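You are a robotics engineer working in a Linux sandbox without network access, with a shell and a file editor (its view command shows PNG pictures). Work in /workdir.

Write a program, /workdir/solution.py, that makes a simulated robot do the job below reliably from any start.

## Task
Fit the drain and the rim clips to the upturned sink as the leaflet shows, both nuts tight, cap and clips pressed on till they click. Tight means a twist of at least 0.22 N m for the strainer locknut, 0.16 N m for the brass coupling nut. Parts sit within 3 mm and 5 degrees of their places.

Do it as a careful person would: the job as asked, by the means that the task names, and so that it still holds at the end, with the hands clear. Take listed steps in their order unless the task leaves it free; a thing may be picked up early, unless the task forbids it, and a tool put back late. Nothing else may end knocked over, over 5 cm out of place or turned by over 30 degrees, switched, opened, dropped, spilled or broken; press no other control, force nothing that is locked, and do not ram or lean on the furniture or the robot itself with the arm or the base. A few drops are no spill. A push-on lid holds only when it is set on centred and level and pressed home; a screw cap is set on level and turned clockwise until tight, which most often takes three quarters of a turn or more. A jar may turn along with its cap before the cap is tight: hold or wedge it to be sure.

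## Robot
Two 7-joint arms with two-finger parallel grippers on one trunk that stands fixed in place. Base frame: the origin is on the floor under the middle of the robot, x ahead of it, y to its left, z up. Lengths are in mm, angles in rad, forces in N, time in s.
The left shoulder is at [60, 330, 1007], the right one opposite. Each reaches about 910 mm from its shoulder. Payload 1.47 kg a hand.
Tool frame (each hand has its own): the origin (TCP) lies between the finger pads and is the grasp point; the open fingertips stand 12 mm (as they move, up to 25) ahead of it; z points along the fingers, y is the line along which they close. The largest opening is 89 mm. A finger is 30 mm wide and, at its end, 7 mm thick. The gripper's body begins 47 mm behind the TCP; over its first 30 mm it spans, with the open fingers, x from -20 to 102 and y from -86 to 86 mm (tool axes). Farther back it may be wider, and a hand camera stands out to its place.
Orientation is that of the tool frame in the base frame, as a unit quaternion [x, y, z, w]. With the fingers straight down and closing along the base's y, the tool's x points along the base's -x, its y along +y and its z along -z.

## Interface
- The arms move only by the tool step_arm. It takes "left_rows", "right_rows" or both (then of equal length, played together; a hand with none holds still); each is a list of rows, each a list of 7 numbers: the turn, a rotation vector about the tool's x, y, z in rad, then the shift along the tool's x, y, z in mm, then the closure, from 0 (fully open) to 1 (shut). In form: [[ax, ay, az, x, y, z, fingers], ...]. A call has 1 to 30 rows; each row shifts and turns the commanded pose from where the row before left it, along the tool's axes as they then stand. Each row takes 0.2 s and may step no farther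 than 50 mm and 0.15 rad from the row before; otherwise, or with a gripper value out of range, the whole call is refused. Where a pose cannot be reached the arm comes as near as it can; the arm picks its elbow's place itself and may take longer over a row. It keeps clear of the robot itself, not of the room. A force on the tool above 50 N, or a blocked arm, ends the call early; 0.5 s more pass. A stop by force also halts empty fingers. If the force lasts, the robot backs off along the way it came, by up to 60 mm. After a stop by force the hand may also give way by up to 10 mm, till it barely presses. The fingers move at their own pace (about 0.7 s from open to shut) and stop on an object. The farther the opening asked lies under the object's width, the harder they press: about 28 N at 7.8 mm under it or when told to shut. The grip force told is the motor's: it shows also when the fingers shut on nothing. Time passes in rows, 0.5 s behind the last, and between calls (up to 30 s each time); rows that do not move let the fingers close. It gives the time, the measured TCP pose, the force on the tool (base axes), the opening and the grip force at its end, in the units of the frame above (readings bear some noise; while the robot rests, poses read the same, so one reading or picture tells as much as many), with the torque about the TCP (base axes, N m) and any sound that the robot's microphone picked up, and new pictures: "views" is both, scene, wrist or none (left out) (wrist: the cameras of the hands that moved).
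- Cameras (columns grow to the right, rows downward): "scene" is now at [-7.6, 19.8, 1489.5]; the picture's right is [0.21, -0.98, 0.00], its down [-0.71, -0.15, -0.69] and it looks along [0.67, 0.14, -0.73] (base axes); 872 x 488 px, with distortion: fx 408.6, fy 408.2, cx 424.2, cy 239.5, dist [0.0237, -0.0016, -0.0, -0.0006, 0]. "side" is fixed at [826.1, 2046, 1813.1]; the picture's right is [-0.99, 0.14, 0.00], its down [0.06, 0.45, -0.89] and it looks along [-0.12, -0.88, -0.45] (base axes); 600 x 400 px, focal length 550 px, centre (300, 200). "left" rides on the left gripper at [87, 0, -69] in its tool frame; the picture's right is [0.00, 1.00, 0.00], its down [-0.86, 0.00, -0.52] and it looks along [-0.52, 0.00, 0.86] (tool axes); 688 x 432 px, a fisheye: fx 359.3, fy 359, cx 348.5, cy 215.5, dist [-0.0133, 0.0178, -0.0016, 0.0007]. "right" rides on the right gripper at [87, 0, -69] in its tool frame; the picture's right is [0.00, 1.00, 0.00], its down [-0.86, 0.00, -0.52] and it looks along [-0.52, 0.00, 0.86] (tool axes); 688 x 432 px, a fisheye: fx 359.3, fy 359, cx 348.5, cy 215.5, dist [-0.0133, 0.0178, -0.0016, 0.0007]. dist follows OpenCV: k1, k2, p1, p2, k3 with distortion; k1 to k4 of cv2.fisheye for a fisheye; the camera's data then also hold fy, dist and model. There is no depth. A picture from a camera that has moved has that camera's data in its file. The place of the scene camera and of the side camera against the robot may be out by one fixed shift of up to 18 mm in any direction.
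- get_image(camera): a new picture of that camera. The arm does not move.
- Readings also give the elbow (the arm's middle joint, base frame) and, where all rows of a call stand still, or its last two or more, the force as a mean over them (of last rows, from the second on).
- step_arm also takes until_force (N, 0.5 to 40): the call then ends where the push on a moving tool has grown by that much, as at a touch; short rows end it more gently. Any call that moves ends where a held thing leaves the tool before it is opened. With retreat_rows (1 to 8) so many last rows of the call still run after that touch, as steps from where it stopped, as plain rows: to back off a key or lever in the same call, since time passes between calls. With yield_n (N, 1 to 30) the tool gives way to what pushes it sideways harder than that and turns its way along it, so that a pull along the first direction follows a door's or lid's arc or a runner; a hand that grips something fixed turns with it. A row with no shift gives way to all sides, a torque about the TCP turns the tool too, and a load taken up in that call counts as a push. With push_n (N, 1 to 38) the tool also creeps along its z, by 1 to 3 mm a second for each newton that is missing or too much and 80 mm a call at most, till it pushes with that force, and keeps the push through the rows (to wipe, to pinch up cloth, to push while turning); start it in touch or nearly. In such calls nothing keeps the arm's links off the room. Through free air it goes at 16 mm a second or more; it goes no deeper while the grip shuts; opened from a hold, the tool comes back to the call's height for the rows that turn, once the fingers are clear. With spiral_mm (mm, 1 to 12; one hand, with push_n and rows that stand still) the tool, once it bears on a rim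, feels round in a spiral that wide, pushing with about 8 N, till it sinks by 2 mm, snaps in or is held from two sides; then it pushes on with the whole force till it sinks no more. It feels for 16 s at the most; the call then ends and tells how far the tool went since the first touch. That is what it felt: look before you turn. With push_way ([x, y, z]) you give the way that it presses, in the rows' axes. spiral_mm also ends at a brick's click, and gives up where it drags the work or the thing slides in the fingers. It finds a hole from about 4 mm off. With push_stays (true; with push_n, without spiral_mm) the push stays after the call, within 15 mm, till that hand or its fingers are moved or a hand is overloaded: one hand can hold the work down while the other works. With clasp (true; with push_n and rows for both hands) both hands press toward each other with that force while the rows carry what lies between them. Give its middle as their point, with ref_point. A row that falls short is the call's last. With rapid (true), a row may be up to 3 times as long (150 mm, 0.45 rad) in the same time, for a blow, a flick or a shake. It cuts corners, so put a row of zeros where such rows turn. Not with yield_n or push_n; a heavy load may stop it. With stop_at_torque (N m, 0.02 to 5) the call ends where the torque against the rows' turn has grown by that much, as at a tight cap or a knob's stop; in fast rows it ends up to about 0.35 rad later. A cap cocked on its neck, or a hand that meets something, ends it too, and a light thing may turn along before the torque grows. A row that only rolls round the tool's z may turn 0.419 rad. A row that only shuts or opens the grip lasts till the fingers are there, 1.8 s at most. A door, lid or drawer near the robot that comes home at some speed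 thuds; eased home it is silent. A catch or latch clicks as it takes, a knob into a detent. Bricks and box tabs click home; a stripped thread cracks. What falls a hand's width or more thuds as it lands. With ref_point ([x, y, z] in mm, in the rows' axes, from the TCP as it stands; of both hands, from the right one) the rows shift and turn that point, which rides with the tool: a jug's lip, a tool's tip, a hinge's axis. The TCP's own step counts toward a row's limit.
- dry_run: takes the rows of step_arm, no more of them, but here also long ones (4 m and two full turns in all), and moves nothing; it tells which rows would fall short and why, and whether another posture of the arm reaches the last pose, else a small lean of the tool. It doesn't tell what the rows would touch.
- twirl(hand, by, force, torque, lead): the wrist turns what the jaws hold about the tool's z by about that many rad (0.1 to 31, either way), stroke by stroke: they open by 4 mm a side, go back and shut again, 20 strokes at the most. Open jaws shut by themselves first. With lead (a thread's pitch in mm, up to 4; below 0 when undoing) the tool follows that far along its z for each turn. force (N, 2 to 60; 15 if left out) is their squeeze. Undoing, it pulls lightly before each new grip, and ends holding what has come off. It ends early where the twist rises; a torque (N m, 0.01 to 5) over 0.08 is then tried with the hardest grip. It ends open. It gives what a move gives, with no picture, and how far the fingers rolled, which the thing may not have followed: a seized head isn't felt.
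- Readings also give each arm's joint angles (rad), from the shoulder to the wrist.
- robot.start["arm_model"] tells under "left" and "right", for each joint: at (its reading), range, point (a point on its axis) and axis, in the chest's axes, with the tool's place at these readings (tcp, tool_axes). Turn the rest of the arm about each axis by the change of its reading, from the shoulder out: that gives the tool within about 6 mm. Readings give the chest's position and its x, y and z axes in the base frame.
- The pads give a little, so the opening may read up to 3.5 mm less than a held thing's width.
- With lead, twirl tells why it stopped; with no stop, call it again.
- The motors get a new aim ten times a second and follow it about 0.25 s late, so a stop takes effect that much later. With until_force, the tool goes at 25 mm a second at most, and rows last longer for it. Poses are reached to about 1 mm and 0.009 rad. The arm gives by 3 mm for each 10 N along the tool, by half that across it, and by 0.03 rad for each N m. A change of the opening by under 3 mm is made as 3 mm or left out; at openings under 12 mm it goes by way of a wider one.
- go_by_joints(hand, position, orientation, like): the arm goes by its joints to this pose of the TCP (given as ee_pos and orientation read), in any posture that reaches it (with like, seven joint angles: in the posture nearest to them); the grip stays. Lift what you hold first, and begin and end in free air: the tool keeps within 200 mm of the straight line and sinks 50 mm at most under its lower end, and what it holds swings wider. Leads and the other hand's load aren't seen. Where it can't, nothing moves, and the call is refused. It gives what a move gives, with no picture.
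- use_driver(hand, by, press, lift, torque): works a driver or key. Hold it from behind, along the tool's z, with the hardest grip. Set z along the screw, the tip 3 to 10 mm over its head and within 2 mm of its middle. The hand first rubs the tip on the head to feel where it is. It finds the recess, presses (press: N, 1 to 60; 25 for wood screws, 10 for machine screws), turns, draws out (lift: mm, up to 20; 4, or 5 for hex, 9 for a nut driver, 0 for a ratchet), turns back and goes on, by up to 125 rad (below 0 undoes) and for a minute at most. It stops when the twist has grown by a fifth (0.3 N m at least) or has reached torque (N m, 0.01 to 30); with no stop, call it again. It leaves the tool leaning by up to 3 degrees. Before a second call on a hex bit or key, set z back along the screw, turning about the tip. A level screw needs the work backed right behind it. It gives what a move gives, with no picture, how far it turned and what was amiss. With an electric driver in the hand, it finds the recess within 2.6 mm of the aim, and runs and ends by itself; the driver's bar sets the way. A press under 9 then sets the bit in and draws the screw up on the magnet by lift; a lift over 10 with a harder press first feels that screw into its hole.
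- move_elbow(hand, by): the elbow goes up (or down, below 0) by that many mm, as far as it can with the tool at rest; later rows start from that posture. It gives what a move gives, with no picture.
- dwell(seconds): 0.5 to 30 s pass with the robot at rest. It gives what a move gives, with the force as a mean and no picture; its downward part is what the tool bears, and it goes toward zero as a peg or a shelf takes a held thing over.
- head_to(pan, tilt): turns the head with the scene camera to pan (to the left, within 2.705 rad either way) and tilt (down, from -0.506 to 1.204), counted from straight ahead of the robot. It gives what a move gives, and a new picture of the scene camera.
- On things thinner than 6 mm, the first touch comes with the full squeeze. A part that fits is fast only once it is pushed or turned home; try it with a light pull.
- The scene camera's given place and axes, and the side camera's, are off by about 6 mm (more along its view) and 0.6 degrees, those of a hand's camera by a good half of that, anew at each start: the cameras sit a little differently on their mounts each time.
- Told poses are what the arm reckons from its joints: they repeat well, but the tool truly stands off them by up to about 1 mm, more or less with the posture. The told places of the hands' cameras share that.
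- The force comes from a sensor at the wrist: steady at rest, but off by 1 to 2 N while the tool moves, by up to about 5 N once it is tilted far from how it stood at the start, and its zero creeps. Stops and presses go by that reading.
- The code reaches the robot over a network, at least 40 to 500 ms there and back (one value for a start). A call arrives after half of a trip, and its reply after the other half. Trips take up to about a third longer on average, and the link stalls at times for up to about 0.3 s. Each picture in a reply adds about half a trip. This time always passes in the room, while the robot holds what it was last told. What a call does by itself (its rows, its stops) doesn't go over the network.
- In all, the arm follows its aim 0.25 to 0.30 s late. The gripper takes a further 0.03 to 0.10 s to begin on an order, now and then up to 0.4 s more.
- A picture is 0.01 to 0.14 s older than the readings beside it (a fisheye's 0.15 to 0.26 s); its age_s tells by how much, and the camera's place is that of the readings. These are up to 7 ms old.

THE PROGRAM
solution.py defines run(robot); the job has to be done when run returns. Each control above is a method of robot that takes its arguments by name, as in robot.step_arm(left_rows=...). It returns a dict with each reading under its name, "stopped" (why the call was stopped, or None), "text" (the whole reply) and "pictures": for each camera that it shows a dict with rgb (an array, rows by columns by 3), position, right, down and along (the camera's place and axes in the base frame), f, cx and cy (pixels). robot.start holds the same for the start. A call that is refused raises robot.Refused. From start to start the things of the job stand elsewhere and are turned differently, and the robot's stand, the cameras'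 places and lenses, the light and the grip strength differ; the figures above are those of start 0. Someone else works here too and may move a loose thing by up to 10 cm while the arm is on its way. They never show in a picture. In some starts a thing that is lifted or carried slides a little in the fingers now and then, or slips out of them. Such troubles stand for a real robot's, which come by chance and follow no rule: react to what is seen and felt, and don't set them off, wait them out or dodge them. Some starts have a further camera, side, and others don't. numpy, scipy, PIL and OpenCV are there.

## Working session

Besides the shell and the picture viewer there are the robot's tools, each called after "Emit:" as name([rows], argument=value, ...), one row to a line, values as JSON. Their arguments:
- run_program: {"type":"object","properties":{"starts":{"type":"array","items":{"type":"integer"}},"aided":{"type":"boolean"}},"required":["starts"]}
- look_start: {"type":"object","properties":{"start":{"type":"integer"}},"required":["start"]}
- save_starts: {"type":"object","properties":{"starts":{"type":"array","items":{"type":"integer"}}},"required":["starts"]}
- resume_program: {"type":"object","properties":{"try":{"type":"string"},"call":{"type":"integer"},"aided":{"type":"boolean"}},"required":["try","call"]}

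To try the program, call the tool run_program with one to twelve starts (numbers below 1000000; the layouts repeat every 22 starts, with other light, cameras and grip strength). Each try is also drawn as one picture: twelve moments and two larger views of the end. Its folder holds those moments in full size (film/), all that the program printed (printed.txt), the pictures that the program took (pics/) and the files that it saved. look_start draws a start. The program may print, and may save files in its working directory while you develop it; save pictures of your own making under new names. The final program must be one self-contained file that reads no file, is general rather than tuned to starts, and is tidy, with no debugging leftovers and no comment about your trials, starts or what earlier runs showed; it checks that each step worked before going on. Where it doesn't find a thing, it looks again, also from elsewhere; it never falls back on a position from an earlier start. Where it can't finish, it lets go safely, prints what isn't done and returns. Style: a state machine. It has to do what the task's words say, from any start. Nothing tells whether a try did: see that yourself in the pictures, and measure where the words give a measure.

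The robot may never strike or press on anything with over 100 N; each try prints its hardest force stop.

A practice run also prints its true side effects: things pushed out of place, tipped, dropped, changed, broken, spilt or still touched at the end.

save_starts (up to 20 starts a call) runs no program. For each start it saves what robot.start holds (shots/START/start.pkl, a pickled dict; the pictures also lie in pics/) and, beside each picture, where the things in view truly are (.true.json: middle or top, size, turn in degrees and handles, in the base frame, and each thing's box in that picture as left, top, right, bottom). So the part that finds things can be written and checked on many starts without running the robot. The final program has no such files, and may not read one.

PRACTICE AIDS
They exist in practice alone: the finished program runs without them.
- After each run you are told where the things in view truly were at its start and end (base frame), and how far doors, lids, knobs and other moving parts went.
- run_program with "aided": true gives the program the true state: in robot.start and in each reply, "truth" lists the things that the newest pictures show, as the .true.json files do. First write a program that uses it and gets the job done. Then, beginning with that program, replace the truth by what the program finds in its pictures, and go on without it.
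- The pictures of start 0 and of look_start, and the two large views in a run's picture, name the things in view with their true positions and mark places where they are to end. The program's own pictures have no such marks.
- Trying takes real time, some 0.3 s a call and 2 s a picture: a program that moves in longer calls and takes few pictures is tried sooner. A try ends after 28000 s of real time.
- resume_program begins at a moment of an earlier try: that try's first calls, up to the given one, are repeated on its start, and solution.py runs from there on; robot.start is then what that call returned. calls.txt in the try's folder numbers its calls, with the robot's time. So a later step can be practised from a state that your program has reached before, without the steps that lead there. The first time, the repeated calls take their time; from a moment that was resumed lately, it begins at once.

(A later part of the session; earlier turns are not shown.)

```bash
cd /workdir; cat src/s2.py src/s3.py
```

```text
# ---------------------------------------------------------------- pictures

# Ranges of brightness, red over green and green over blue: logarithms, against the wood's.
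COLOURS = {"black": ((-9, -0.55), (-0.4, 0.15), (-0.6, 0.15)),
           "red": ((-0.9, 0.4), (0.25, 9), (-0.3, 0.5)),
           "orange": ((-0.8, 0.8), (0.18, 9), (0.0, 9)),
           "brass": ((-1.0, 0.9), (-0.13, 0.18), (0.12, 9)),
           "steel": ((-0.8, 9), (-0.35, -0.08), (-0.6, -0.15)),
           "slate": ((-1.0, 0.15), (-0.35, -0.08), (-0.6, -0.15)),
           "dim": ((-9, -0.25), (-0.4, 0.3), (-0.6, 0.5))}
SOFTNESS = (0.15, 0.06, 0.08)
BINS = 8    # edge directions told apart


class View:
    """One picture of a hand's fisheye camera, with the place it was taken from."""

    def __init__(self, picture, tool, gap, mount):
        self.picture, self.tool, self.gap = picture, tool, gap
        self.image = picture["rgb"].astype(np.float32)
        self.size = np.array(self.image.shape[1::-1])
        self.focal = np.array([picture["f"], picture.get("fy", picture["f"])])
        self.centre = np.array([picture["cx"], picture["cy"]])
        self.gripper = (Shape(finger_boxes(gap - 1) + finger_boxes(gap + 2) + link_boxes(gap)), tool)
        self.maps = {}
        self.set_mount(mount)

    def set_mount(self, mount):
        self.eye = apply(self.tool, CAMERA_PLACE + mount[:3])
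        self.axes = self.tool[:3, :3] @ turn(mount[3:]) @ CAMERA_AXES

    def bend(self, angle):
        k, square = self.picture["dist"], angle ** 2
        return 1 + square * (k[0] + square * (k[1] + square * (k[2] + square * k[3])))

    def project(self, points):
        local = (points - self.eye) @ self.axes
        radius = np.hypot(local[..., 0], local[..., 1]) + 1e-9
        angle = np.minimum(np.arctan2(radius, local[..., 2]), 1.5)
        return local[..., :2] * (angle * self.bend(angle) / radius)[..., None] * self.focal + self.centre

    def ray(self, pixel):
        offset = (pixel - self.centre) / self.focal
        angle = length(offset)
        for _ in range(4):
            angle = length(offset) / self.bend(angle)
        return self.axes @ np.append(unit(offset) * np.sin(angle), np.cos(angle))

    def sees(self, points, things):
        pixels = self.project(points)
        seen = ((pixels > 6) & (pixels < self.size - 7)).all(-1)
        for shape, at in [self.gripper, *things]:
            back = inverse(at)
            seen &= ~shape.hides(apply(back, self.eye), apply(back, points))
        return seen

    def outline(self, shape, at, others=()):
        """The points of a shape's outline that are in sight, and their tangents."""
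        rows = shape.outline(apply(inverse(at), self.eye))
        points, tangents = apply(at, rows[:, :3]), rows[:, 3:] @ at[:3, :3].T
        seen = self.sees(points, [(shape, at), *others])
        seen &= np.linalg.norm(np.cross(tangents, unit(points - self.eye)), axis=1) > 0.3
        return points[seen], tangents[seen]

    def patches(self, shape, at, others=()):
        """For each colour, the points that face the camera and should show it."""
        eye = apply(inverse(at), self.eye)
        for name, points in shape.colours.items():
            points = apply(at, points[shape.distance(points + unit(eye - points)) > 0.35])
            yield name, points[self.sees(points, [(shape, at), *others])]

    def normals(self, points, tangents):
        pixels = self.project(points)
        along = unit(self.project(points + 0.1 * tangents) - pixels)
        return pixels, along @ np.array([[0, -1], [1, 0]])

    def edges_near(self, points, tangents, width, rising=False):
        """The nearest clear edge across each point: its pixel, the normal and its contrast."""
        pixels, normals = self.normals(points, tangents)
        steps = np.arange(-width - 2, width + 2.01, 0.5)
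        across = pixels[:, None] + steps[:, None] * normals[:, None]
        profile = 0
        for along in (-1, 0, 1):
            at = (across + along * normals[:, None, ::-1] * [-1, 1]).astype(np.float32)
            profile = profile + cv2.remap(self.image, at[..., 0], at[..., 1], cv2.INTER_LINEAR) / 3
        slope = 2 * gaussian_filter1d(profile, 1.4, axis=1, order=1)
        slope = slope.mean(2) if rising else np.sqrt((slope ** 2).mean(2))
        before, here, after = slope[:, 3:-5], slope[:, 4:-4], slope[:, 5:-3]
        peaks = here * (here >= before) * (here >= after)
        best = np.arange(len(points)), (peaks * np.exp(-0.5 * (steps[4:-4] / width) ** 2)).argmax(1)
        curve = np.minimum(before[best] - 2 * here[best] + after[best], -1e-6)
        offset = steps[4 + best[1]] + 0.25 * np.clip((before[best] - after[best]) / curve, -2, 2)
        contrast = peaks[best] / np.sqrt(profile.mean(2)[best[0], best[1] + 4] + 12)
        return pixels + offset[:, None] * normals, normals, np.clip(contrast / 0.45 - 0.25, 0, 1)

    def colour(self, name):
        """For each pixel, how well it fits a colour."""
        if "tones" not in self.maps:
            red, green, blue = np.log(cv2.GaussianBlur(self.image, (0, 0), 0.8) + 12).transpose(2, 0, 1)
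            tones = np.stack([(red + green + blue) / 3, red - green, green - blue], -1)
            warm = tones[(tones[..., 1] + tones[..., 2] > 0.3) & (tones[..., 0] > 4)]
            self.maps["tones"] = tones - (np.median(warm, 0) if len(warm) else [4.7, 0.2, 0.25])
        if name not in self.maps:
            low, high = np.transpose(COLOURS[name])
            inside = np.minimum(self.maps["tones"] - low, high - self.maps["tones"]) / SOFTNESS
            self.maps[name] = np.clip(0.5 + 0.5 * inside, 0, 1).min(-1).astype(np.float32)
        return self.maps[name]

    def layers(self, scale):
        """Edge strength by direction, then the colours, in a picture shrunk by scale."""
        if scale not in self.maps:
            def shrink(image):
                return cv2.GaussianBlur(image, (0, 0), 0.6 * scale)[::scale, ::scale]
            down, right = np.gradient(np.log(shrink(self.image) + 25), axis=(0, 1))
            slopes = [np.sqrt(((right * np.cos(a) + down * np.sin(a)) ** 2).mean(2))
                      for a in np.arange(BINS) * np.pi / BINS]
            lines = [np.maximum(slopes[i] - slopes[i - BINS // 2], 0) for i in range(BINS)]
            lines = [cv2.GaussianBlur((s ** 2 / (s ** 2 + 0.04 ** 2)).astype(np.float32), (0, 0), 0.6)
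                     for s in lines]
            self.maps[scale] = np.stack(lines + [shrink(self.colour(name)) for name in COLOURS])
        return self.maps[scale]

    def slide(self, shape, at, reach, others=(), normal=Z, scale=None):
        """Moves a shape in a plane, by up to reach, to where it fits best: (score, pose)."""
        points, tangents = self.outline(shape, at, others)
        if len(points) < 12:
            return 0.0, at
        middle = points.mean(0)
        zoom = self.focal[0] / length(middle - self.eye)
        scale = scale or int(np.clip(round(zoom), 1, 3))
        half = int(np.ceil(reach * zoom / scale))
        if (scale, half) not in self.maps:
            padded = np.pad(self.layers(scale), ((0, 0), (half, half), (half, half)))
            self.maps[scale, half] = sliding_window_view(padded, (2 * half + 1,) * 2, (1, 2))
        windows = self.maps[scale, half]

        def total(layer, pixels):
            columns, rows = np.round(pixels / scale).astype(int).T
            return windows[layer, rows, columns].sum(0)
        pixels, normals = self.normals(points, tangents)
        bins = np.round(np.arctan2(normals[:, 1], normals[:, 0]) * BINS / np.pi).astype(int) % BINS
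        score = total(bins, pixels) / (len(pixels) + 6)
        patches = [(BINS + list(COLOURS).index(name), self.project(spots))
                   for name, spots in self.patches(shape, at, others) if len(spots)]
        if patches:
            score *= 0.3 + 0.7 * sum(total(*p) for p in patches) / sum(len(p[1]) for p in patches)
        row, column = np.unravel_index(score.argmax(), score.shape)
        ray = self.ray(self.project(middle) + scale * np.array([column - half, row - half]))
        target = self.eye + ray * ((middle - self.eye) @ normal) / (ray @ normal)
        return float(score.max()), shifted(at, target - middle)

    def support(self, shape, at, others=()):
        """How much of a shape's outline, and of its colour, the picture bears out."""
        points, tangents = self.outline(shape, at, others)
        if len(points) < 8:
            return 0.0, 0.0
        found, _, contrast = self.edges_near(points, tangents, 2.5)
        miss = np.linalg.norm(found - self.project(points), axis=1)
        slack = 0.9 + 0.25 * self.focal[0] / length(points.mean(0) - self.eye)
        tints = [self.colour(name)[tuple(np.round(self.project(spots)).astype(int).T[::-1])]
                 for name, spots in self.patches(shape, at, others) if len(spots)]
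        return (float((contrast * np.exp(-0.5 * (miss / slack) ** 2)).sum() / (len(points) + 4)),
                float(np.concatenate(tints).mean()) if tints else 1.0)

    def score(self, shape, at, others=()):
        edges, colour = self.support(shape, at, others)
        return edges * (0.3 + 0.7 * colour)


def descend(misses, state, spread, weights, scale):
    """Robust Gauss-Newton steps on a state that is expected near zero, within spread."""
    for _ in range(3):
        miss = misses(state)
        slopes = np.stack([(misses(state + 1e-3 * step) - miss) / 1e-3 for step in np.diag(spread)], 1)
        weighted = slopes.T * (weights / (1 + (miss / scale) ** 2))
        state = state - spread * np.linalg.solve(weighted @ slopes + np.eye(len(state)),
                                                 weighted @ miss + state / spread)
    return state


def find_mount(view):
    """How the camera sits on the hand, from where it sees the open fingers."""
    rows = finger_outline(view.gap)
    points, tangents = apply(view.tool, rows[:, :3]), rows[:, 3:] @ view.tool[:3, :3].T
    mount, spread = np.zeros(6), np.array([10, 10, 10, 0.008, 0.008, 0.008])
    for width in (26, 20, 12, 6, 3, 2):
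        view.set_mount(mount)
        found, normals, contrast = view.edges_near(points, tangents, width, rising=True)

        def misses(state):
            view.set_mount(state)
            return ((view.project(points) - found) * normals).sum(1)
        mount = descend(misses, mount, spread, 6 * contrast, max(0.5, width / 5))
    return mount


def refine(view, shape, start, spread, others=(), prior=None, pivot=None, axes=np.eye(3),
           rest=None, widths=(4, 3, 2, 2)):
    """Fits a shape's pose to the edges in a view.

    spread tells how far it may be from prior (or from start): along axes, in mm, and about
    them, in degrees. rest gives a pose's height over what carries it, which should be nil.
    """
    prior = start if prior is None else prior
    pivot = prior[:3, 3] if pivot is None else pivot
    spread = np.multiply(spread, [1, 1, 1, DEG, DEG, DEG])
    change = start @ inverse(prior)
    state = np.concatenate([(apply(change, pivot) - pivot) @ axes, turn_of(change) @ axes])

    def placed(state):
        return shifted(turned(prior, axes @ state[3:], pivot), axes @ state[:3])
    for width in widths:
        points, tangents = view.outline(shape, placed(state), others)
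        if not len(points):
            break
        local = apply(inverse(placed(state)), points)
        found, normals, contrast = view.edges_near(points, tangents, width)

        def misses(state):
            at = placed(state)
            return np.append(((view.project(apply(at, local)) - found) * normals).sum(1),
                             0.1 * rest(at) if rest else 0.0)
        state = descend(misses, state, spread, np.append(0.5 * contrast, 600), width / 3)
    return placed(state)


# ---------------------------------------------------------------- what is where

FOUND = 0.36    # the least score at which a fitted shape counts as seen
SURE = 0.55     # and where the edges of the sink could pass for it


@dataclass(eq=False)
class Part:
    kind: Kind
    at: np.ndarray
    score: float = 1.0
    tries: int = 0           # how often fetching it has failed
    perched: bool = False    # whether it sits askew on its place, not on the ground

    @property
    def middle(self):
        return apply(self.at, self.kind.middle)


def find_sink(view):
    """The sink's pose, wherever it stands on the bench, or None."""
    places = [np.array([x, y, BOARD_TOP]) for x, y in product(range(620, 830, 50), range(-150, 400, 50))]
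    for reach, scale, step in ((30, 2, 3), (9, 1, 1.5), (3, 1, 1.5)):
        guesses = [view.slide(SINK, pose(place, turn(yaw * DEG * Z)), reach, scale=scale)
                   for place, yaw in product(places, spaced(-9, 9, step))]
        guesses = [at for _, at in sorted(guesses, key=lambda guess: -guess[0])[:8]]
        places = [at[:3, 3] for at in guesses]
    fits = [refine(view, SINK, at, [4, 4, 0.01, 0.01, 0.01, 2]) for at in guesses]
    best = max(fits, key=lambda at: view.score(SINK, at))
    return best if view.score(SINK, best) > FOUND + 0.1 else None


class Scene:
    """The board, the sink with what has been fitted to it, and the loose parts."""

    def __init__(self, sink):
        self.board, self.sink = sink, sink
        self.fitted = []    # parts, with their poses in the sink's frame
        self.loose = []
        self.spoilt = []    # tool poses in which fetching a part has failed

    def assembly(self):
        return [(SINK, self.sink)] + [(p.kind.shape, self.sink @ p.at) for p in self.fitted]

    def ground(self, points):
        """The least and the greatest height of whatever may carry a part at these points."""
        local = np.clip(apply(inverse(self.board), points)[:, :2], GRID[0, 0], GRID[-1, -1])
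        return GROUND[tuple(np.round(local - GRID[0, 0]).astype(int).T)].T

    def height_over_ground(self, kind, at):
        points = apply(at, kind.skin)
        most, least = (points[:, 2] - self.ground(points)).min(1)
        return np.clip(0, least, most)

    def settled(self, kind, place, axes):
        at = pose(place - axes @ kind.middle, axes)
        return shifted(at, -self.height_over_ground(kind, at) * Z)

    def leans(self, kind, place):
        """The turns by which a part may lie off the level, where the ground has steps."""
        around = np.concatenate([circle(share * kind.reach, 0, 3)[:, :3] for share in (0.5, 1, 1.3)])
        if np.ptp(self.ground(place + around)) < 2:
            return []
        return [angle * DEG * way for angle in (14, 28) for way in circle(1, 0, 1)[:, :3]]

    def sites(self, hand=None):
        """Places to search: on one hand's side of the sink or, with none, everywhere."""
        across = np.arange(165, 560, 30)
        rows = {"left": across, "right": -across}.get(hand, np.arange(-600, 601, 30))
        return apply(self.board, [(x, y, 0) for x in range(-180, 215, 30) for y in rows])

    def spot(self, view, kind, sites, tipped=True):
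        """The likeliest poses of a part near some sites, best first."""
        guesses, others = [], self.assembly()
        tint = cv2.blur(view.colour(next(iter(kind.shape.colours))), (15, 15))
        tint = cv2.dilate(tint, np.ones((41, 41), np.uint8))
        tops = sites * [1, 1, 0] + (self.ground(sites)[0] + kind.height / 2)[:, None] * Z
        for site in tops[view.sees(tops + Z * kind.height / 2, [])]:
            if tint[tuple(view.project(site).astype(int)[::-1])] > 0.12:
                fits = [view.slide(kind.shape, self.settled(kind, site, axes), 20)
                        for axes in ways_to_lie(kind, tipped)]
                guesses += sorted(fits, key=lambda fit: -fit[0])[:2]
        guesses.sort(key=lambda guess: -guess[0])
        parts = [self.fit(view, kind, at, others) for score, at in guesses[:16] if score > 0.15]
        return distinct([part for part in parts if not self.is_assembly(part)], 18)

    def is_assembly(self, part):
        """Whether a find is only the drain or a fitted clip, taken for something else."""
        from_drain = np.linalg.norm(apply(inverse(self.sink) @ part.at, part.kind.skin)[:, :2], axis=1).min()
        return (part.kind is not GASKET and from_drain < 32) or any(
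            overlap(part, Part(CLIP, self.sink @ p.at)) for p in self.fitted if p.kind is CLIP)

    def fit(self, view, kind, at, others, lean=0.3):
        """Fits a resting part to a view, letting it lean by some degrees."""
        for _ in range(2):
            ray = unit(apply(at, kind.middle) - view.eye)
            at = shifted(at, -ray * np.clip(self.height_over_ground(kind, at), -15, 15) / ray[2])
        at = view.slide(kind.shape, at, 4, others)[1]
        at = refine(view, kind.shape, at, [4, 4, 4, lean, lean, 8], others, pivot=apply(at, kind.middle),
                    rest=lambda at: self.height_over_ground(kind, at))
        return Part(kind, at, view.score(kind.shape, at, others))

    def study(self, view, part):
        """The pose of a part in a close view, however it lies, or None if it isn't there."""
        kind, place = part.kind, part.middle
        others = self.assembly() + [(p.kind.shape, p.at) for p in self.loose if p is not part]

        def best_of(leans, freedom):
            fits = [view.slide(kind.shape, self.settled(kind, place, turn(lean) @ axes), 12, others)
                    for lean, axes in product(leans, ways_to_lie(kind))]
            fits.sort(key=lambda fit: -fit[0])
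            return [self.fit(view, kind, at, others, freedom) for _, at in fits[:10]]

        def evidence(found):
            edges = len(view.outline(kind.shape, found.at, others)[0])
            as_before = is_near(part.at, kind.spun_like(found.at, part.at), 4, 12)
            return (found.score - 0.05 * (found in leaning) + 0.05 * as_before - 0.2) * np.sqrt(edges)
        leans = self.leans(kind, place)
        leaning = best_of(leans, 8) + ([self.fit(view, kind, part.at, others, 8)] if leans else [])
        best = max([self.fit(view, kind, part.at, others)] + best_of([0 * Z], 0.3) + leaning, key=evidence)
        return best if best.score > FOUND else None

    def survey(self, view, kinds, sites, tipped):
        """Renews the list of loose parts, as far as a view shows them."""
        others = self.assembly()
        self.loose = [p for p in self.loose if not view.sees(p.middle[None], others)[0]
                      or view.score(p.kind.shape, p.at, others) > 0.6 * FOUND]
        for kind in kinds:
            for part in self.spot(view, kind, sites, tipped)[:4 if kind is CLIP else 1]:
                rivals = [p for p in self.loose if overlap(p, part)]
                if part.score > FOUND and all(outdoes(part, p) for p in rivals):
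                    part.tries = max((p.tries for p in rivals), default=0)
                    self.loose = [p for p in self.loose if p not in rivals] + [part]

    def sight(self, view, kind, home, doubt, others=()):
        """Corrects the sink's pose, known within doubt, by what a part goes onto. Tells if that is seen."""
        shape, before = landmark(kind, home[:3, 3]), self.sink
        pivot, spread = apply(before, home[:3, 3]), [doubt, doubt, 0.5, 0.01, 0.01, 0.01]
        starts, fits = [before], []
        if doubt > 1.5:
            yaws, spread[5] = ([0], 0.01) if kind.is_round else (np.arange(-2, 2.1, 0.5), 1.5)
            starts = [view.slide(shape, turned(before, yaw * DEG * Z, pivot), 2 * doubt,
                                 [*self.assembly(), *others], scale=1)[1] for yaw in yaws]
        for at in starts:
            for widths in ((3, 2), (2, 2)):
                self.sink = at
                at = refine(view, shape, at, spread, [*self.assembly(), *others], before, pivot, widths=widths)
            fits.append((view.score(shape, at, [*self.assembly(), *others]), at))
        score, at = max(fits, key=lambda fit: fit[0])
        self.sink = shifted(at, (before[2, 3] - at[2, 3]) * Z) if score > FOUND else before
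        if doubt > 1.5 and not self.fitted:
            self.board = self.sink
        return score > FOUND

    def on_place(self, view, kind, home):
        """A part that sits on its place, however far down and however askew, or None."""
        others, place = self.assembly(), self.sink @ home
        upright = [shifted(place, rise * Z) for rise in spaced(0, kind.entry - kind.home, 2)]
        askew = [shifted(turned(place, tilt * DEG * way, apply(place, kind.middle)), rise * Z)
                 for rise in spaced(0, kind.entry - kind.home + 6, 5)
                 for way in circle(1, 0, 0.8)[:, :3] for tilt in (14, 28)]

        def best_of(guesses, reach, spread):
            fits = [(*view.slide(kind.shape, at, reach, others), at) for at in guesses]
            fits.sort(key=lambda fit: -fit[0])
            poses = [refine(view, kind.shape, start, spread, others, prior, apply(prior, kind.middle))
                     for _, start, prior in fits[:5]]
            return max((Part(kind, at, view.score(kind.shape, at, others)) for at in poses),
                       key=lambda part: part.score)
        best = best_of(upright, 2.5, [1, 1, 4, 3, 3, 2])
        if best.score < SURE + 0.1:
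            rival = best_of(askew, 9, [5, 5, 4, 8, 8, 5])
            best = rival if best.score < SURE or rival.score > best.score + 0.08 else best
        return best if best.score > SURE else None


def overlap(part, other):
    def intrudes(one, into):
        points = np.vstack([one.kind.skin, one.kind.skin.mean(0)])
        return into.kind.shape.distance(apply(inverse(into.at) @ one.at, points)).min() < -0.5
    return length((part.middle - other.middle)[:2]) < 15 or intrudes(part, other) or intrudes(other, part)


def outdoes(part, rival):
    """Of two fits in one place, a ring or a tube counts for more than a clip, whose edges are few."""
    return not rival.perched and (part.kind is rival.kind or part.score + 0.2 * part.kind.is_round
                                  > rival.score + 0.2 * rival.kind.is_round)


def ways_to_lie(kind, tipped=True):
    """The orientations in which a part can rest on level ground."""
    headings = [turn(yaw * DEG * Z) for yaw in range(0, 360, 15)]
    if not kind.is_round:
        return headings[:12] + [h @ turn(90 * DEG * axis) for h in headings for axis in (X, Y)]
    return [h @ turn(angle * DEG * X) for angle in (kind.rests if tipped else (0,))
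            for h in (headings if angle == 90 else headings[:1])]


def distinct(parts, apart):
    """The best of those parts that claim the same place, best first."""
    kept = []
    for part in sorted(parts, key=lambda part: -part.score):
        if all(length((part.middle - other.middle)[:2]) > apart for other in kept):
            kept.append(part)
    return kept


def find_in_hand(view, kind, expected):
    """The pose of a held part, which may have slid or swung between the pads, or None."""
    axes, pads = view.tool[:3, :3], view.tool[:3, 3] + 10 * view.tool[:3, 2]
    sight = unit(apply(expected, kind.middle) - view.eye)

    def fit(start, spread):
        at = refine(view, kind.shape, start, spread, prior=expected, pivot=pads, axes=axes)
        return Part(kind, at, view.score(kind.shape, at))

    def likelihood(part):
        slide, swing = part.middle - apply(expected, kind.middle), turn_of(part.at @ inverse(expected))
        return part.score - 0.04 * (part is not firm) - 0.01 * length(slide) - 0.005 * length(swing) / DEG
    firm = fit(view.slide(kind.shape, expected, 2.5, normal=Z, scale=1)[1], [1, 1, 1, 0.5, 0.5, 0.5])
    guesses = [view.slide(kind.shape, shifted(turned(expected, swing * DEG * axes[:, 1], pads), depth * sight),
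                          12, normal=sight, scale=2)
               for swing, depth in product(range(-24, 25, 4), range(-9, 13, 3))]
    guesses.sort(key=lambda guess: -guess[0])
    best = max([firm] + [fit(at, [8, 1.5, 8, 1.5, 12, 1.5]) for _, at in guesses[:4]], key=likelihood)
    return best if best.score > FOUND else None
```

```bash
cd /workdir; cat dev/hooks.py dev/resume.py dev/lib.py dev/mk.sh; for s in 66 72 83; do echo "== $s"; grep -n -E '^!!|push_on' runs/026_start$s/printed.txt | cut -c1-220; done
```

```text
# ================= development hooks
import pickle as _pk, time as _tm, traceback as _tb
np.set_printoptions(precision=1, suppress=True, linewidth=220)
_LOOKS, _JOB, STOP_AT, TIME_CAP = [], [], -1, 2100
_NAMES = {'gasket': GASKET, 'fiber': FIBRE, 'locknut': LOCKNUT, 'washer': WASHER, 'chrome': TAILPIECE, 'brass': BRASS_NUT, 'cap': CAP, 'clip': CLIP}
def _kind(o):
    return next((v for k, v in _NAMES.items() if k in o['name']), None)
def _ang(T): return '%d/%d/%d' % tuple(np.round(tool_angles(T) / DEG))
def _err(part):
    t = [o for o in (_LOOKS[-1]['truth'] or []) if _kind(o) is part.kind] if _LOOKS else []
    if not t: return ''
    o = min(t, key=lambda o: length(o['centre'] - part.middle))
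    return 'err %s tilt %s' % (part.middle - o['centre'], o.get('tilt'))
def _say(part): return 'None' if part is None else '%s %s sl %.0f sc %.2f %s' % (part.kind.name, part.middle, slant(part.at) / DEG, part.score, _err(part))
def _wrap(owner, name, after):
    old = getattr(owner, name)
    def new(*a, **k):
        r = old(*a, **k); after(r, *a, **k); return r
    new.__name__ = name; setattr(owner, name, new)
def _looked(view, arm):
    J = _JOB[0]
    _LOOKS.append(dict(n=len(_LOOKS), hand=arm.hand, tool=view.tool, gap=view.gap, mount=arm.mount, state=J.state_name, time=arm.reply['time_s'],
        pic={**view.picture, 'rgb': cv2.imencode('.jpg', view.picture['rgb'], [cv2.IMWRITE_JPEG_QUALITY, 97])[1]}, truth=arm.reply.get('truth'),
        sink=J.scene.sink, board=J.scene.board, fitted=[(p.kind.name, p.at) for p in J.scene.fitted], loose=[(p.kind.name, p.at) for p in J.scene.loose],
        held=arm.held and arm.held.at, kind=J.step.kind.name, home=J.step.home, part=J.part and J.part.at))
    print('   look', len(_LOOKS) - 1, arm.hand[0], arm.at[:3, 3], _ang(arm.at), 'q', arm.joints[[2, 4, 5, 6]])
_wrap(Arm, 'look', _looked)
_wrap(Scene, 'study', lambda r, *a: print('   study', _say(r)))
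_wrap(Scene, 'on_place', lambda r, *a: print('   on_place', _say(r)))
_wrap(Scene, 'survey', lambda r, s, *a: print('   survey', '; '.join('%s %s %.2f' % (p.kind.name[:6], p.middle[:2], p.score) for p in s.loose)))
_wrap(Scene, 'sight', lambda r, s, *a: print('   sight', r, s.sink[:3, 3], '%.1f' % (turn_of(s.sink)[2] / DEG), [o['centre'] for o in (_LOOKS[-1]['truth'] or []) if 'bar sink' in o['name']]))
_wrap(Arm, 'feel', lambda r, a, *b: print('   feel left %.1f' % r, a.at[:3, 3], 'f', a.force, 'part' if a.held else '', apply(a.at, a.held.at[:3, 3]) - [0, 0, 752] if a.held else ''))
_wrap(Arm, 'shut', lambda r, a, w: print('   shut', w, a.gap, *(((a.at - a.aim)[:3, 3], a.joints[[2, 4, 5, 6]]) if _JOB[0].state_name == 'wind_nut' else ())))
_wrap(Arm, 'swing_to', lambda r, a, g, p: print('   swing', a.hand, a.at[:3, 3], a.joints, 'held' if a.held else '', 'off %.2f' % abs(p[0] - a.joints).max() if p else 'none'))
_wrap(Arm, 'push', lambda r, a, f, w, **k: print('   push', f, unit(w) * 10, a.at[:3, 3], 'f', a.force, 'gap', a.gap, 'clicks', a.clicks))
_wrap(Arm, 'press', lambda r, a, f, d: print('   press', f, '%.1f' % d, r, a.at[:3, 3], 'clicks', a.clicks))
_old_fih = find_in_hand
def find_in_hand(view, kind, expected):
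    r = _old_fih(view, kind, expected)
    if r is not None:
        ch = inverse(view.tool) @ r.at @ inverse(expected) @ view.tool
        print('   in hand', _say(r), 'slid', (r.middle - apply(expected, kind.middle)) @ view.tool[:3, :3], turn_of(ch) / DEG)
    return r
_old_there = Arm.is_there
def _there(a):
    miss = (a.at - a.aim)[:3, 3]; r = _old_there(a)
    if not r: print('   not there', miss, a.joints)
    return r
Arm.is_there = _there
_old_read = Arm.read
def _read(self, reply, restart=False):
    heard = [l for l in reply['text'].splitlines() if not l.startswith(('left_', 'right_', 'chest', 'head', 'time_s', 'right j', 'left j', 'stopped', 'stops so far', 'Stops so far')) or l.startswith('heard')]
    st = reply.get('stopped')
    if heard or (st and 'as much as was asked' not in st): print('   >', reply['time_s'], str(heard or '')[:200], (st or '')[:150])
    _old_read(self, reply, restart)
Arm.read = _read
def _run(self):
    _JOB.append(self); state = self.first if hasattr(self, 'first') else self.locate
    try:
        while state:
            self.state_name = state.__name__
            print('%.0f %s' % (max(a.reply['time_s'] for a in self.arms.values()), state.__name__),
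                  *((self.arm.hand, _ang(self.part.at @ self.hold.grip.tool), 'w', self.hold.grip.width, 'c %.1f' % self.hold.cost, 'stage' if self.staging is not None else '') if state == self.approach else ()))
            try:
                state = self.watched(state())
                if len(self.steps) <= STOP_AT or max(a.reply['time_s'] for a in self.arms.values()) > TIME_CAP: break
            except (Trouble, self.robot.Refused) as trouble:
                print('!!', end=' '); state = self.after(trouble, state)
    except Exception:
        print(_tb.format_exc()[-900:])
    finally:
        _pk.dump(_LOOKS, open('looks.pkl', 'wb'))
        print(('\n' + ' ' * 1500) * (STOP_AT == -1) + '\nEND', max(a.reply['time_s'] for a in self.arms.values()), 'left:', [s.kind.name for s in self.steps])
Job.run = _run
"""usage: resume.py RUN:LOOK:STATE:STOP_AT:SECONDS,... [extra files]; builds a solution.py that restores the state at a look."""
import sys,pickle,re,subprocess,numpy as np
def a(x): return 'None' if x is None else 'np.array(%r)'%(np.round(x,6).tolist(),)
code='_STATES = {}\n'
for spec in sys.argv[1].split(','):
    run,n,state,stop,secs=spec.split(':')
    L=pickle.load(open(f'/workdir/runs/{run}/looks.pkl','rb'))
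    n=int(n) if n.isdigit() else [x['n'] for x in L if n in x['kind'] and x['state']==state][0]
    d=L[n]; mounts={x['hand']:x['mount'] for x in L[:n+1]}
    calls=[l.split() for l in open(f'/workdir/runs/{run}/calls.txt') if l[0].isdigit()]
    call=min(calls,key=lambda c:abs(float(c[1])-d['time']))[0]
    code+=f'''_STATES[{d['time']}] = dict(stop={stop}, secs={secs}, board={a(d['board'])}, sink={a(d['sink'])}, fitted=[{', '.join('(%r, %s)'%(k,a(t)) for k,t in d['fitted'])}],
  loose=[{', '.join('(%r, %s)'%(k,a(t)) for k,t in d['loose'])}], mounts={{{', '.join('%r: %s'%(h,a(m)) for h,m in mounts.items())}}}, hand={d['hand']!r}, held={a(d['held'])}, part={a(d['part'])}, state={state!r})
'''
    print(run,'call',call,'time',d['time'],d['state'],d['kind'])
code+='''
_old_init = Job.__init__
def _init(J, robot):
    global STOP_AT, TIME_CAP
    _old_init(J, robot); K = {k.name: k for k in DRAIN_PARTS + [CLIP]}; now = robot.start['time_s']
    s = _STATES[min(_STATES, key=lambda t: abs(t - now))]; STOP_AT, TIME_CAP = s['stop'], now + s['secs']
    J.scene = Scene(s['board']); J.scene.sink = s['sink']
    J.scene.fitted = [Part(K[k], t) for k, t in s['fitted']]; J.scene.loose = [Part(K[k], t, 0.7) for k, t in s['loose']]
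    J.steps = J.steps[len(J.scene.fitted):]
    for h, m in s['mounts'].items(): J.arms[h].mount = m
    J.arm = J.arms[s['hand']]
    for arm in J.arms.values():
        arm.parked = arm is not J.arm; arm.closure = float(np.clip(1 - arm.gap / WIDEST, 0, 1))
    J.part = None if s['part'] is None else Part(J.step.kind, s['part'])
    if s['held'] is not None:
        J.arm.held = Part(J.step.kind, s['held']); J.arm.width = fitting_grips(J.step.kind)[0].width; J.arm.open_to(J.arm.width - 10)
    J.first = getattr(J, s['state'])
Job.__init__ = _init
'''
open('/tmp/res.py','w').write(code)
subprocess.run(['/workdir/dev/mk.sh','dev/hooks.py',*sys.argv[2:],'/tmp/res.py'])
import pickle,glob,time,sys
for n in sorted(glob.glob('/workdir/src/s[0-9].py')): exec(compile(open(n).read(),n,'exec'))
from PIL import Image
np.set_printoptions(precision=2, suppress=True, linewidth=200)
_m={}
def load(s,run='010'):
    D=pickle.load(open(f'/workdir/runs/{run}_start{s}/pics.pkl','rb')); M={}
    for d in D:
        T=pose(d['p'],d['R'])
        if d['hand'] not in M: M[d['hand']]=find_mount(View(d['pic'],T,d['gap'],np.zeros(6)))
        d['mount']=M[d['hand']]; d['view']=View(d['pic'],T,d['gap'],M[d['hand']])
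    return D
NAMES={'gasket':GASKET,'fiber':FIBRE,'locknut':LOCKNUT,'washer':WASHER,'chrome':TAILPIECE,'brass':BRASS_NUT,'cap':CAP,'clip':CLIP}
def kind_of(o):
    for k,v in NAMES.items():
        if k in o['name']: return v
def draw(view,items,at=None,half=60,k=3,others=(),text=''):
    c=view.project(np.asarray(at,float)); x0,y0=int(c[0]-half),int(c[1]-half)
    M=np.array([[k,0,-k*x0+(k-1)/2],[0,k,-k*y0+(k-1)/2]],float); n=int(2*half*k)
    im=cv2.warpAffine(view.picture['rgb'],M,(n,n),flags=cv2.INTER_CUBIC); im=(255*(im/255.)**0.8).astype(np.uint8)
    for (sh,T),col in zip(items,[(0,255,0),(255,0,255),(0,255,255),(255,255,0)]*9):
        P,_=view.outline(sh,T,list(others)+[i for i in items if i[1] is not T])
        for u in (view.project(P)-[x0,y0])*k+(k-1)/2: cv2.circle(im,tuple(np.round(u*16).astype(int)),14,col,-1,cv2.LINE_AA,4)
    im=im[::-1,::-1].copy(); cv2.putText(im,text,(3,12),0,0.42,(255,255,0),1); return im
def tile(ims,cols,out='/tmp/a.png'):
    h=max(i.shape[0] for i in ims); w=max(i.shape[1] for i in ims)
    W=np.zeros((h*((len(ims)+cols-1)//cols),w*cols,3),np.uint8)
    for k,i in enumerate(ims): W[(k//cols)*h:(k//cols)*h+i.shape[0],(k%cols)*w:(k%cols)*w+i.shape[1]]=i
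    Image.fromarray(W).save(out)
STARTS=(0,1,2,3,4,5,7,8,13,15,18,21)
def cy_of(D):
    return [o for o in D[0]['rep']['truth'] if 'bar sink' in o['name']][0]['centre'][1]
class FakeRobot:
    start=pickle.load(open('/workdir/shots/0/start.pkl','rb'))
def truth_things(s):
    import json
    T={}
    for f in glob.glob(f'/workdir/shots/{s}/pics/*.true.json'):
        j=json.load(open(f)); j=j['things'] if isinstance(j,dict) else j
        for o in j: T[o['name'],tuple(o['centre'])]=o
    return list(T.values())
def truth_scene(s):
    T=truth_things(s)
    cy=([o['centre'][1] for o in T if 'board' in o['name'] or 'bar sink' in o['name']]+[o['centre'][1]-215 for o in T if kind_of(o) in(GASKET,LOCKNUT)]+[o['centre'][1]-307 for o in T if kind_of(o) in(FIBRE,WASHER)])[0]
    S=Scene(pose([710,cy,752]))
    for k,c in((GASKET,(590,215)),(FIBRE,(590,307)),(LOCKNUT,(685,215)),(WASHER,(685,307)),(CAP,(590,-215)),(BRASS_NUT,(590,-307)),(TAILPIECE,(685,-215))):
        if not any(kind_of(o) is k for o in T): S.loose.append(Part(k,S.settled(k,np.array([c[0],c[1]+cy,760.]),np.eye(3))))
    for o in T:
        k=kind_of(o)
        if not k: continue
        c=np.array(o['centre'],float); ax=np.eye(3)
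        if k is CLIP:
            ax=turn(Z*o['yaw']*DEG)@turn(Y*np.pi/2)@turn(Z*np.pi/2) if o['tilt']>45 else np.eye(3)
            if o['tilt']>45 and c[2]<757: ax=turn(old_slope(S,k,c))@ax
        S.loose.append(Part(k,S.settled(k,c,ax)))
    return S
def looks(run):
    L=pickle.load(open(f'/workdir/runs/{run}/looks.pkl','rb'))
    for d in L:
        d['pic']['rgb']=cv2.imdecode(d['pic']['rgb'],1)
        d['view']=View(d['pic'],d['tool'],d['gap'],d['mount'])
        if abs(d['home'][1,3])==134: d['home']=shifted(d['home'],Y*np.sign(d['home'][1,3]))
    return L
KINDS={k.name:k for k in DRAIN_PARTS+[CLIP]}
def scene_of(d):
    S=Scene(d['board']); S.sink=d['sink']; S.fitted=[Part(KINDS[n],a) for n,a in d['fitted']]; S.loose=[Part(KINDS[n],a) for n,a in d['loose']]; return S
def old_slope(self, kind, place):
    around = circle(kind.radius, 0, 3)[:, :3]
    rise = self.ground(place + around)[1] @ around * 2 / (around ** 2).sum()
    return unit(np.cross(rise, Z)) * np.arctan(min(0.85 * length(rise), 0.6))
#!/bin/sh
cd /workdir; cat src/s[0-9].py "$@" > solution.py; python3 -m py_compile solution.py && wc -l solution.py
== 66
166:!! tailpiece, approach: it is not where it was seen
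181:!! tailpiece, approach: it is not where it was seen
201:547 push_on
== 72
178:466 push_on
253:!! coupling nut, wind_nut: it is not tight yet
425:!! rim clip, inspect: it sits askew
429:!! rim clip, approach: the hand cannot get to its place
490:!! rim clip, approach: the hand cannot get to its place
498:!! rim clip, approach: it is not where it was seen
== 83
172:424 push_on
```

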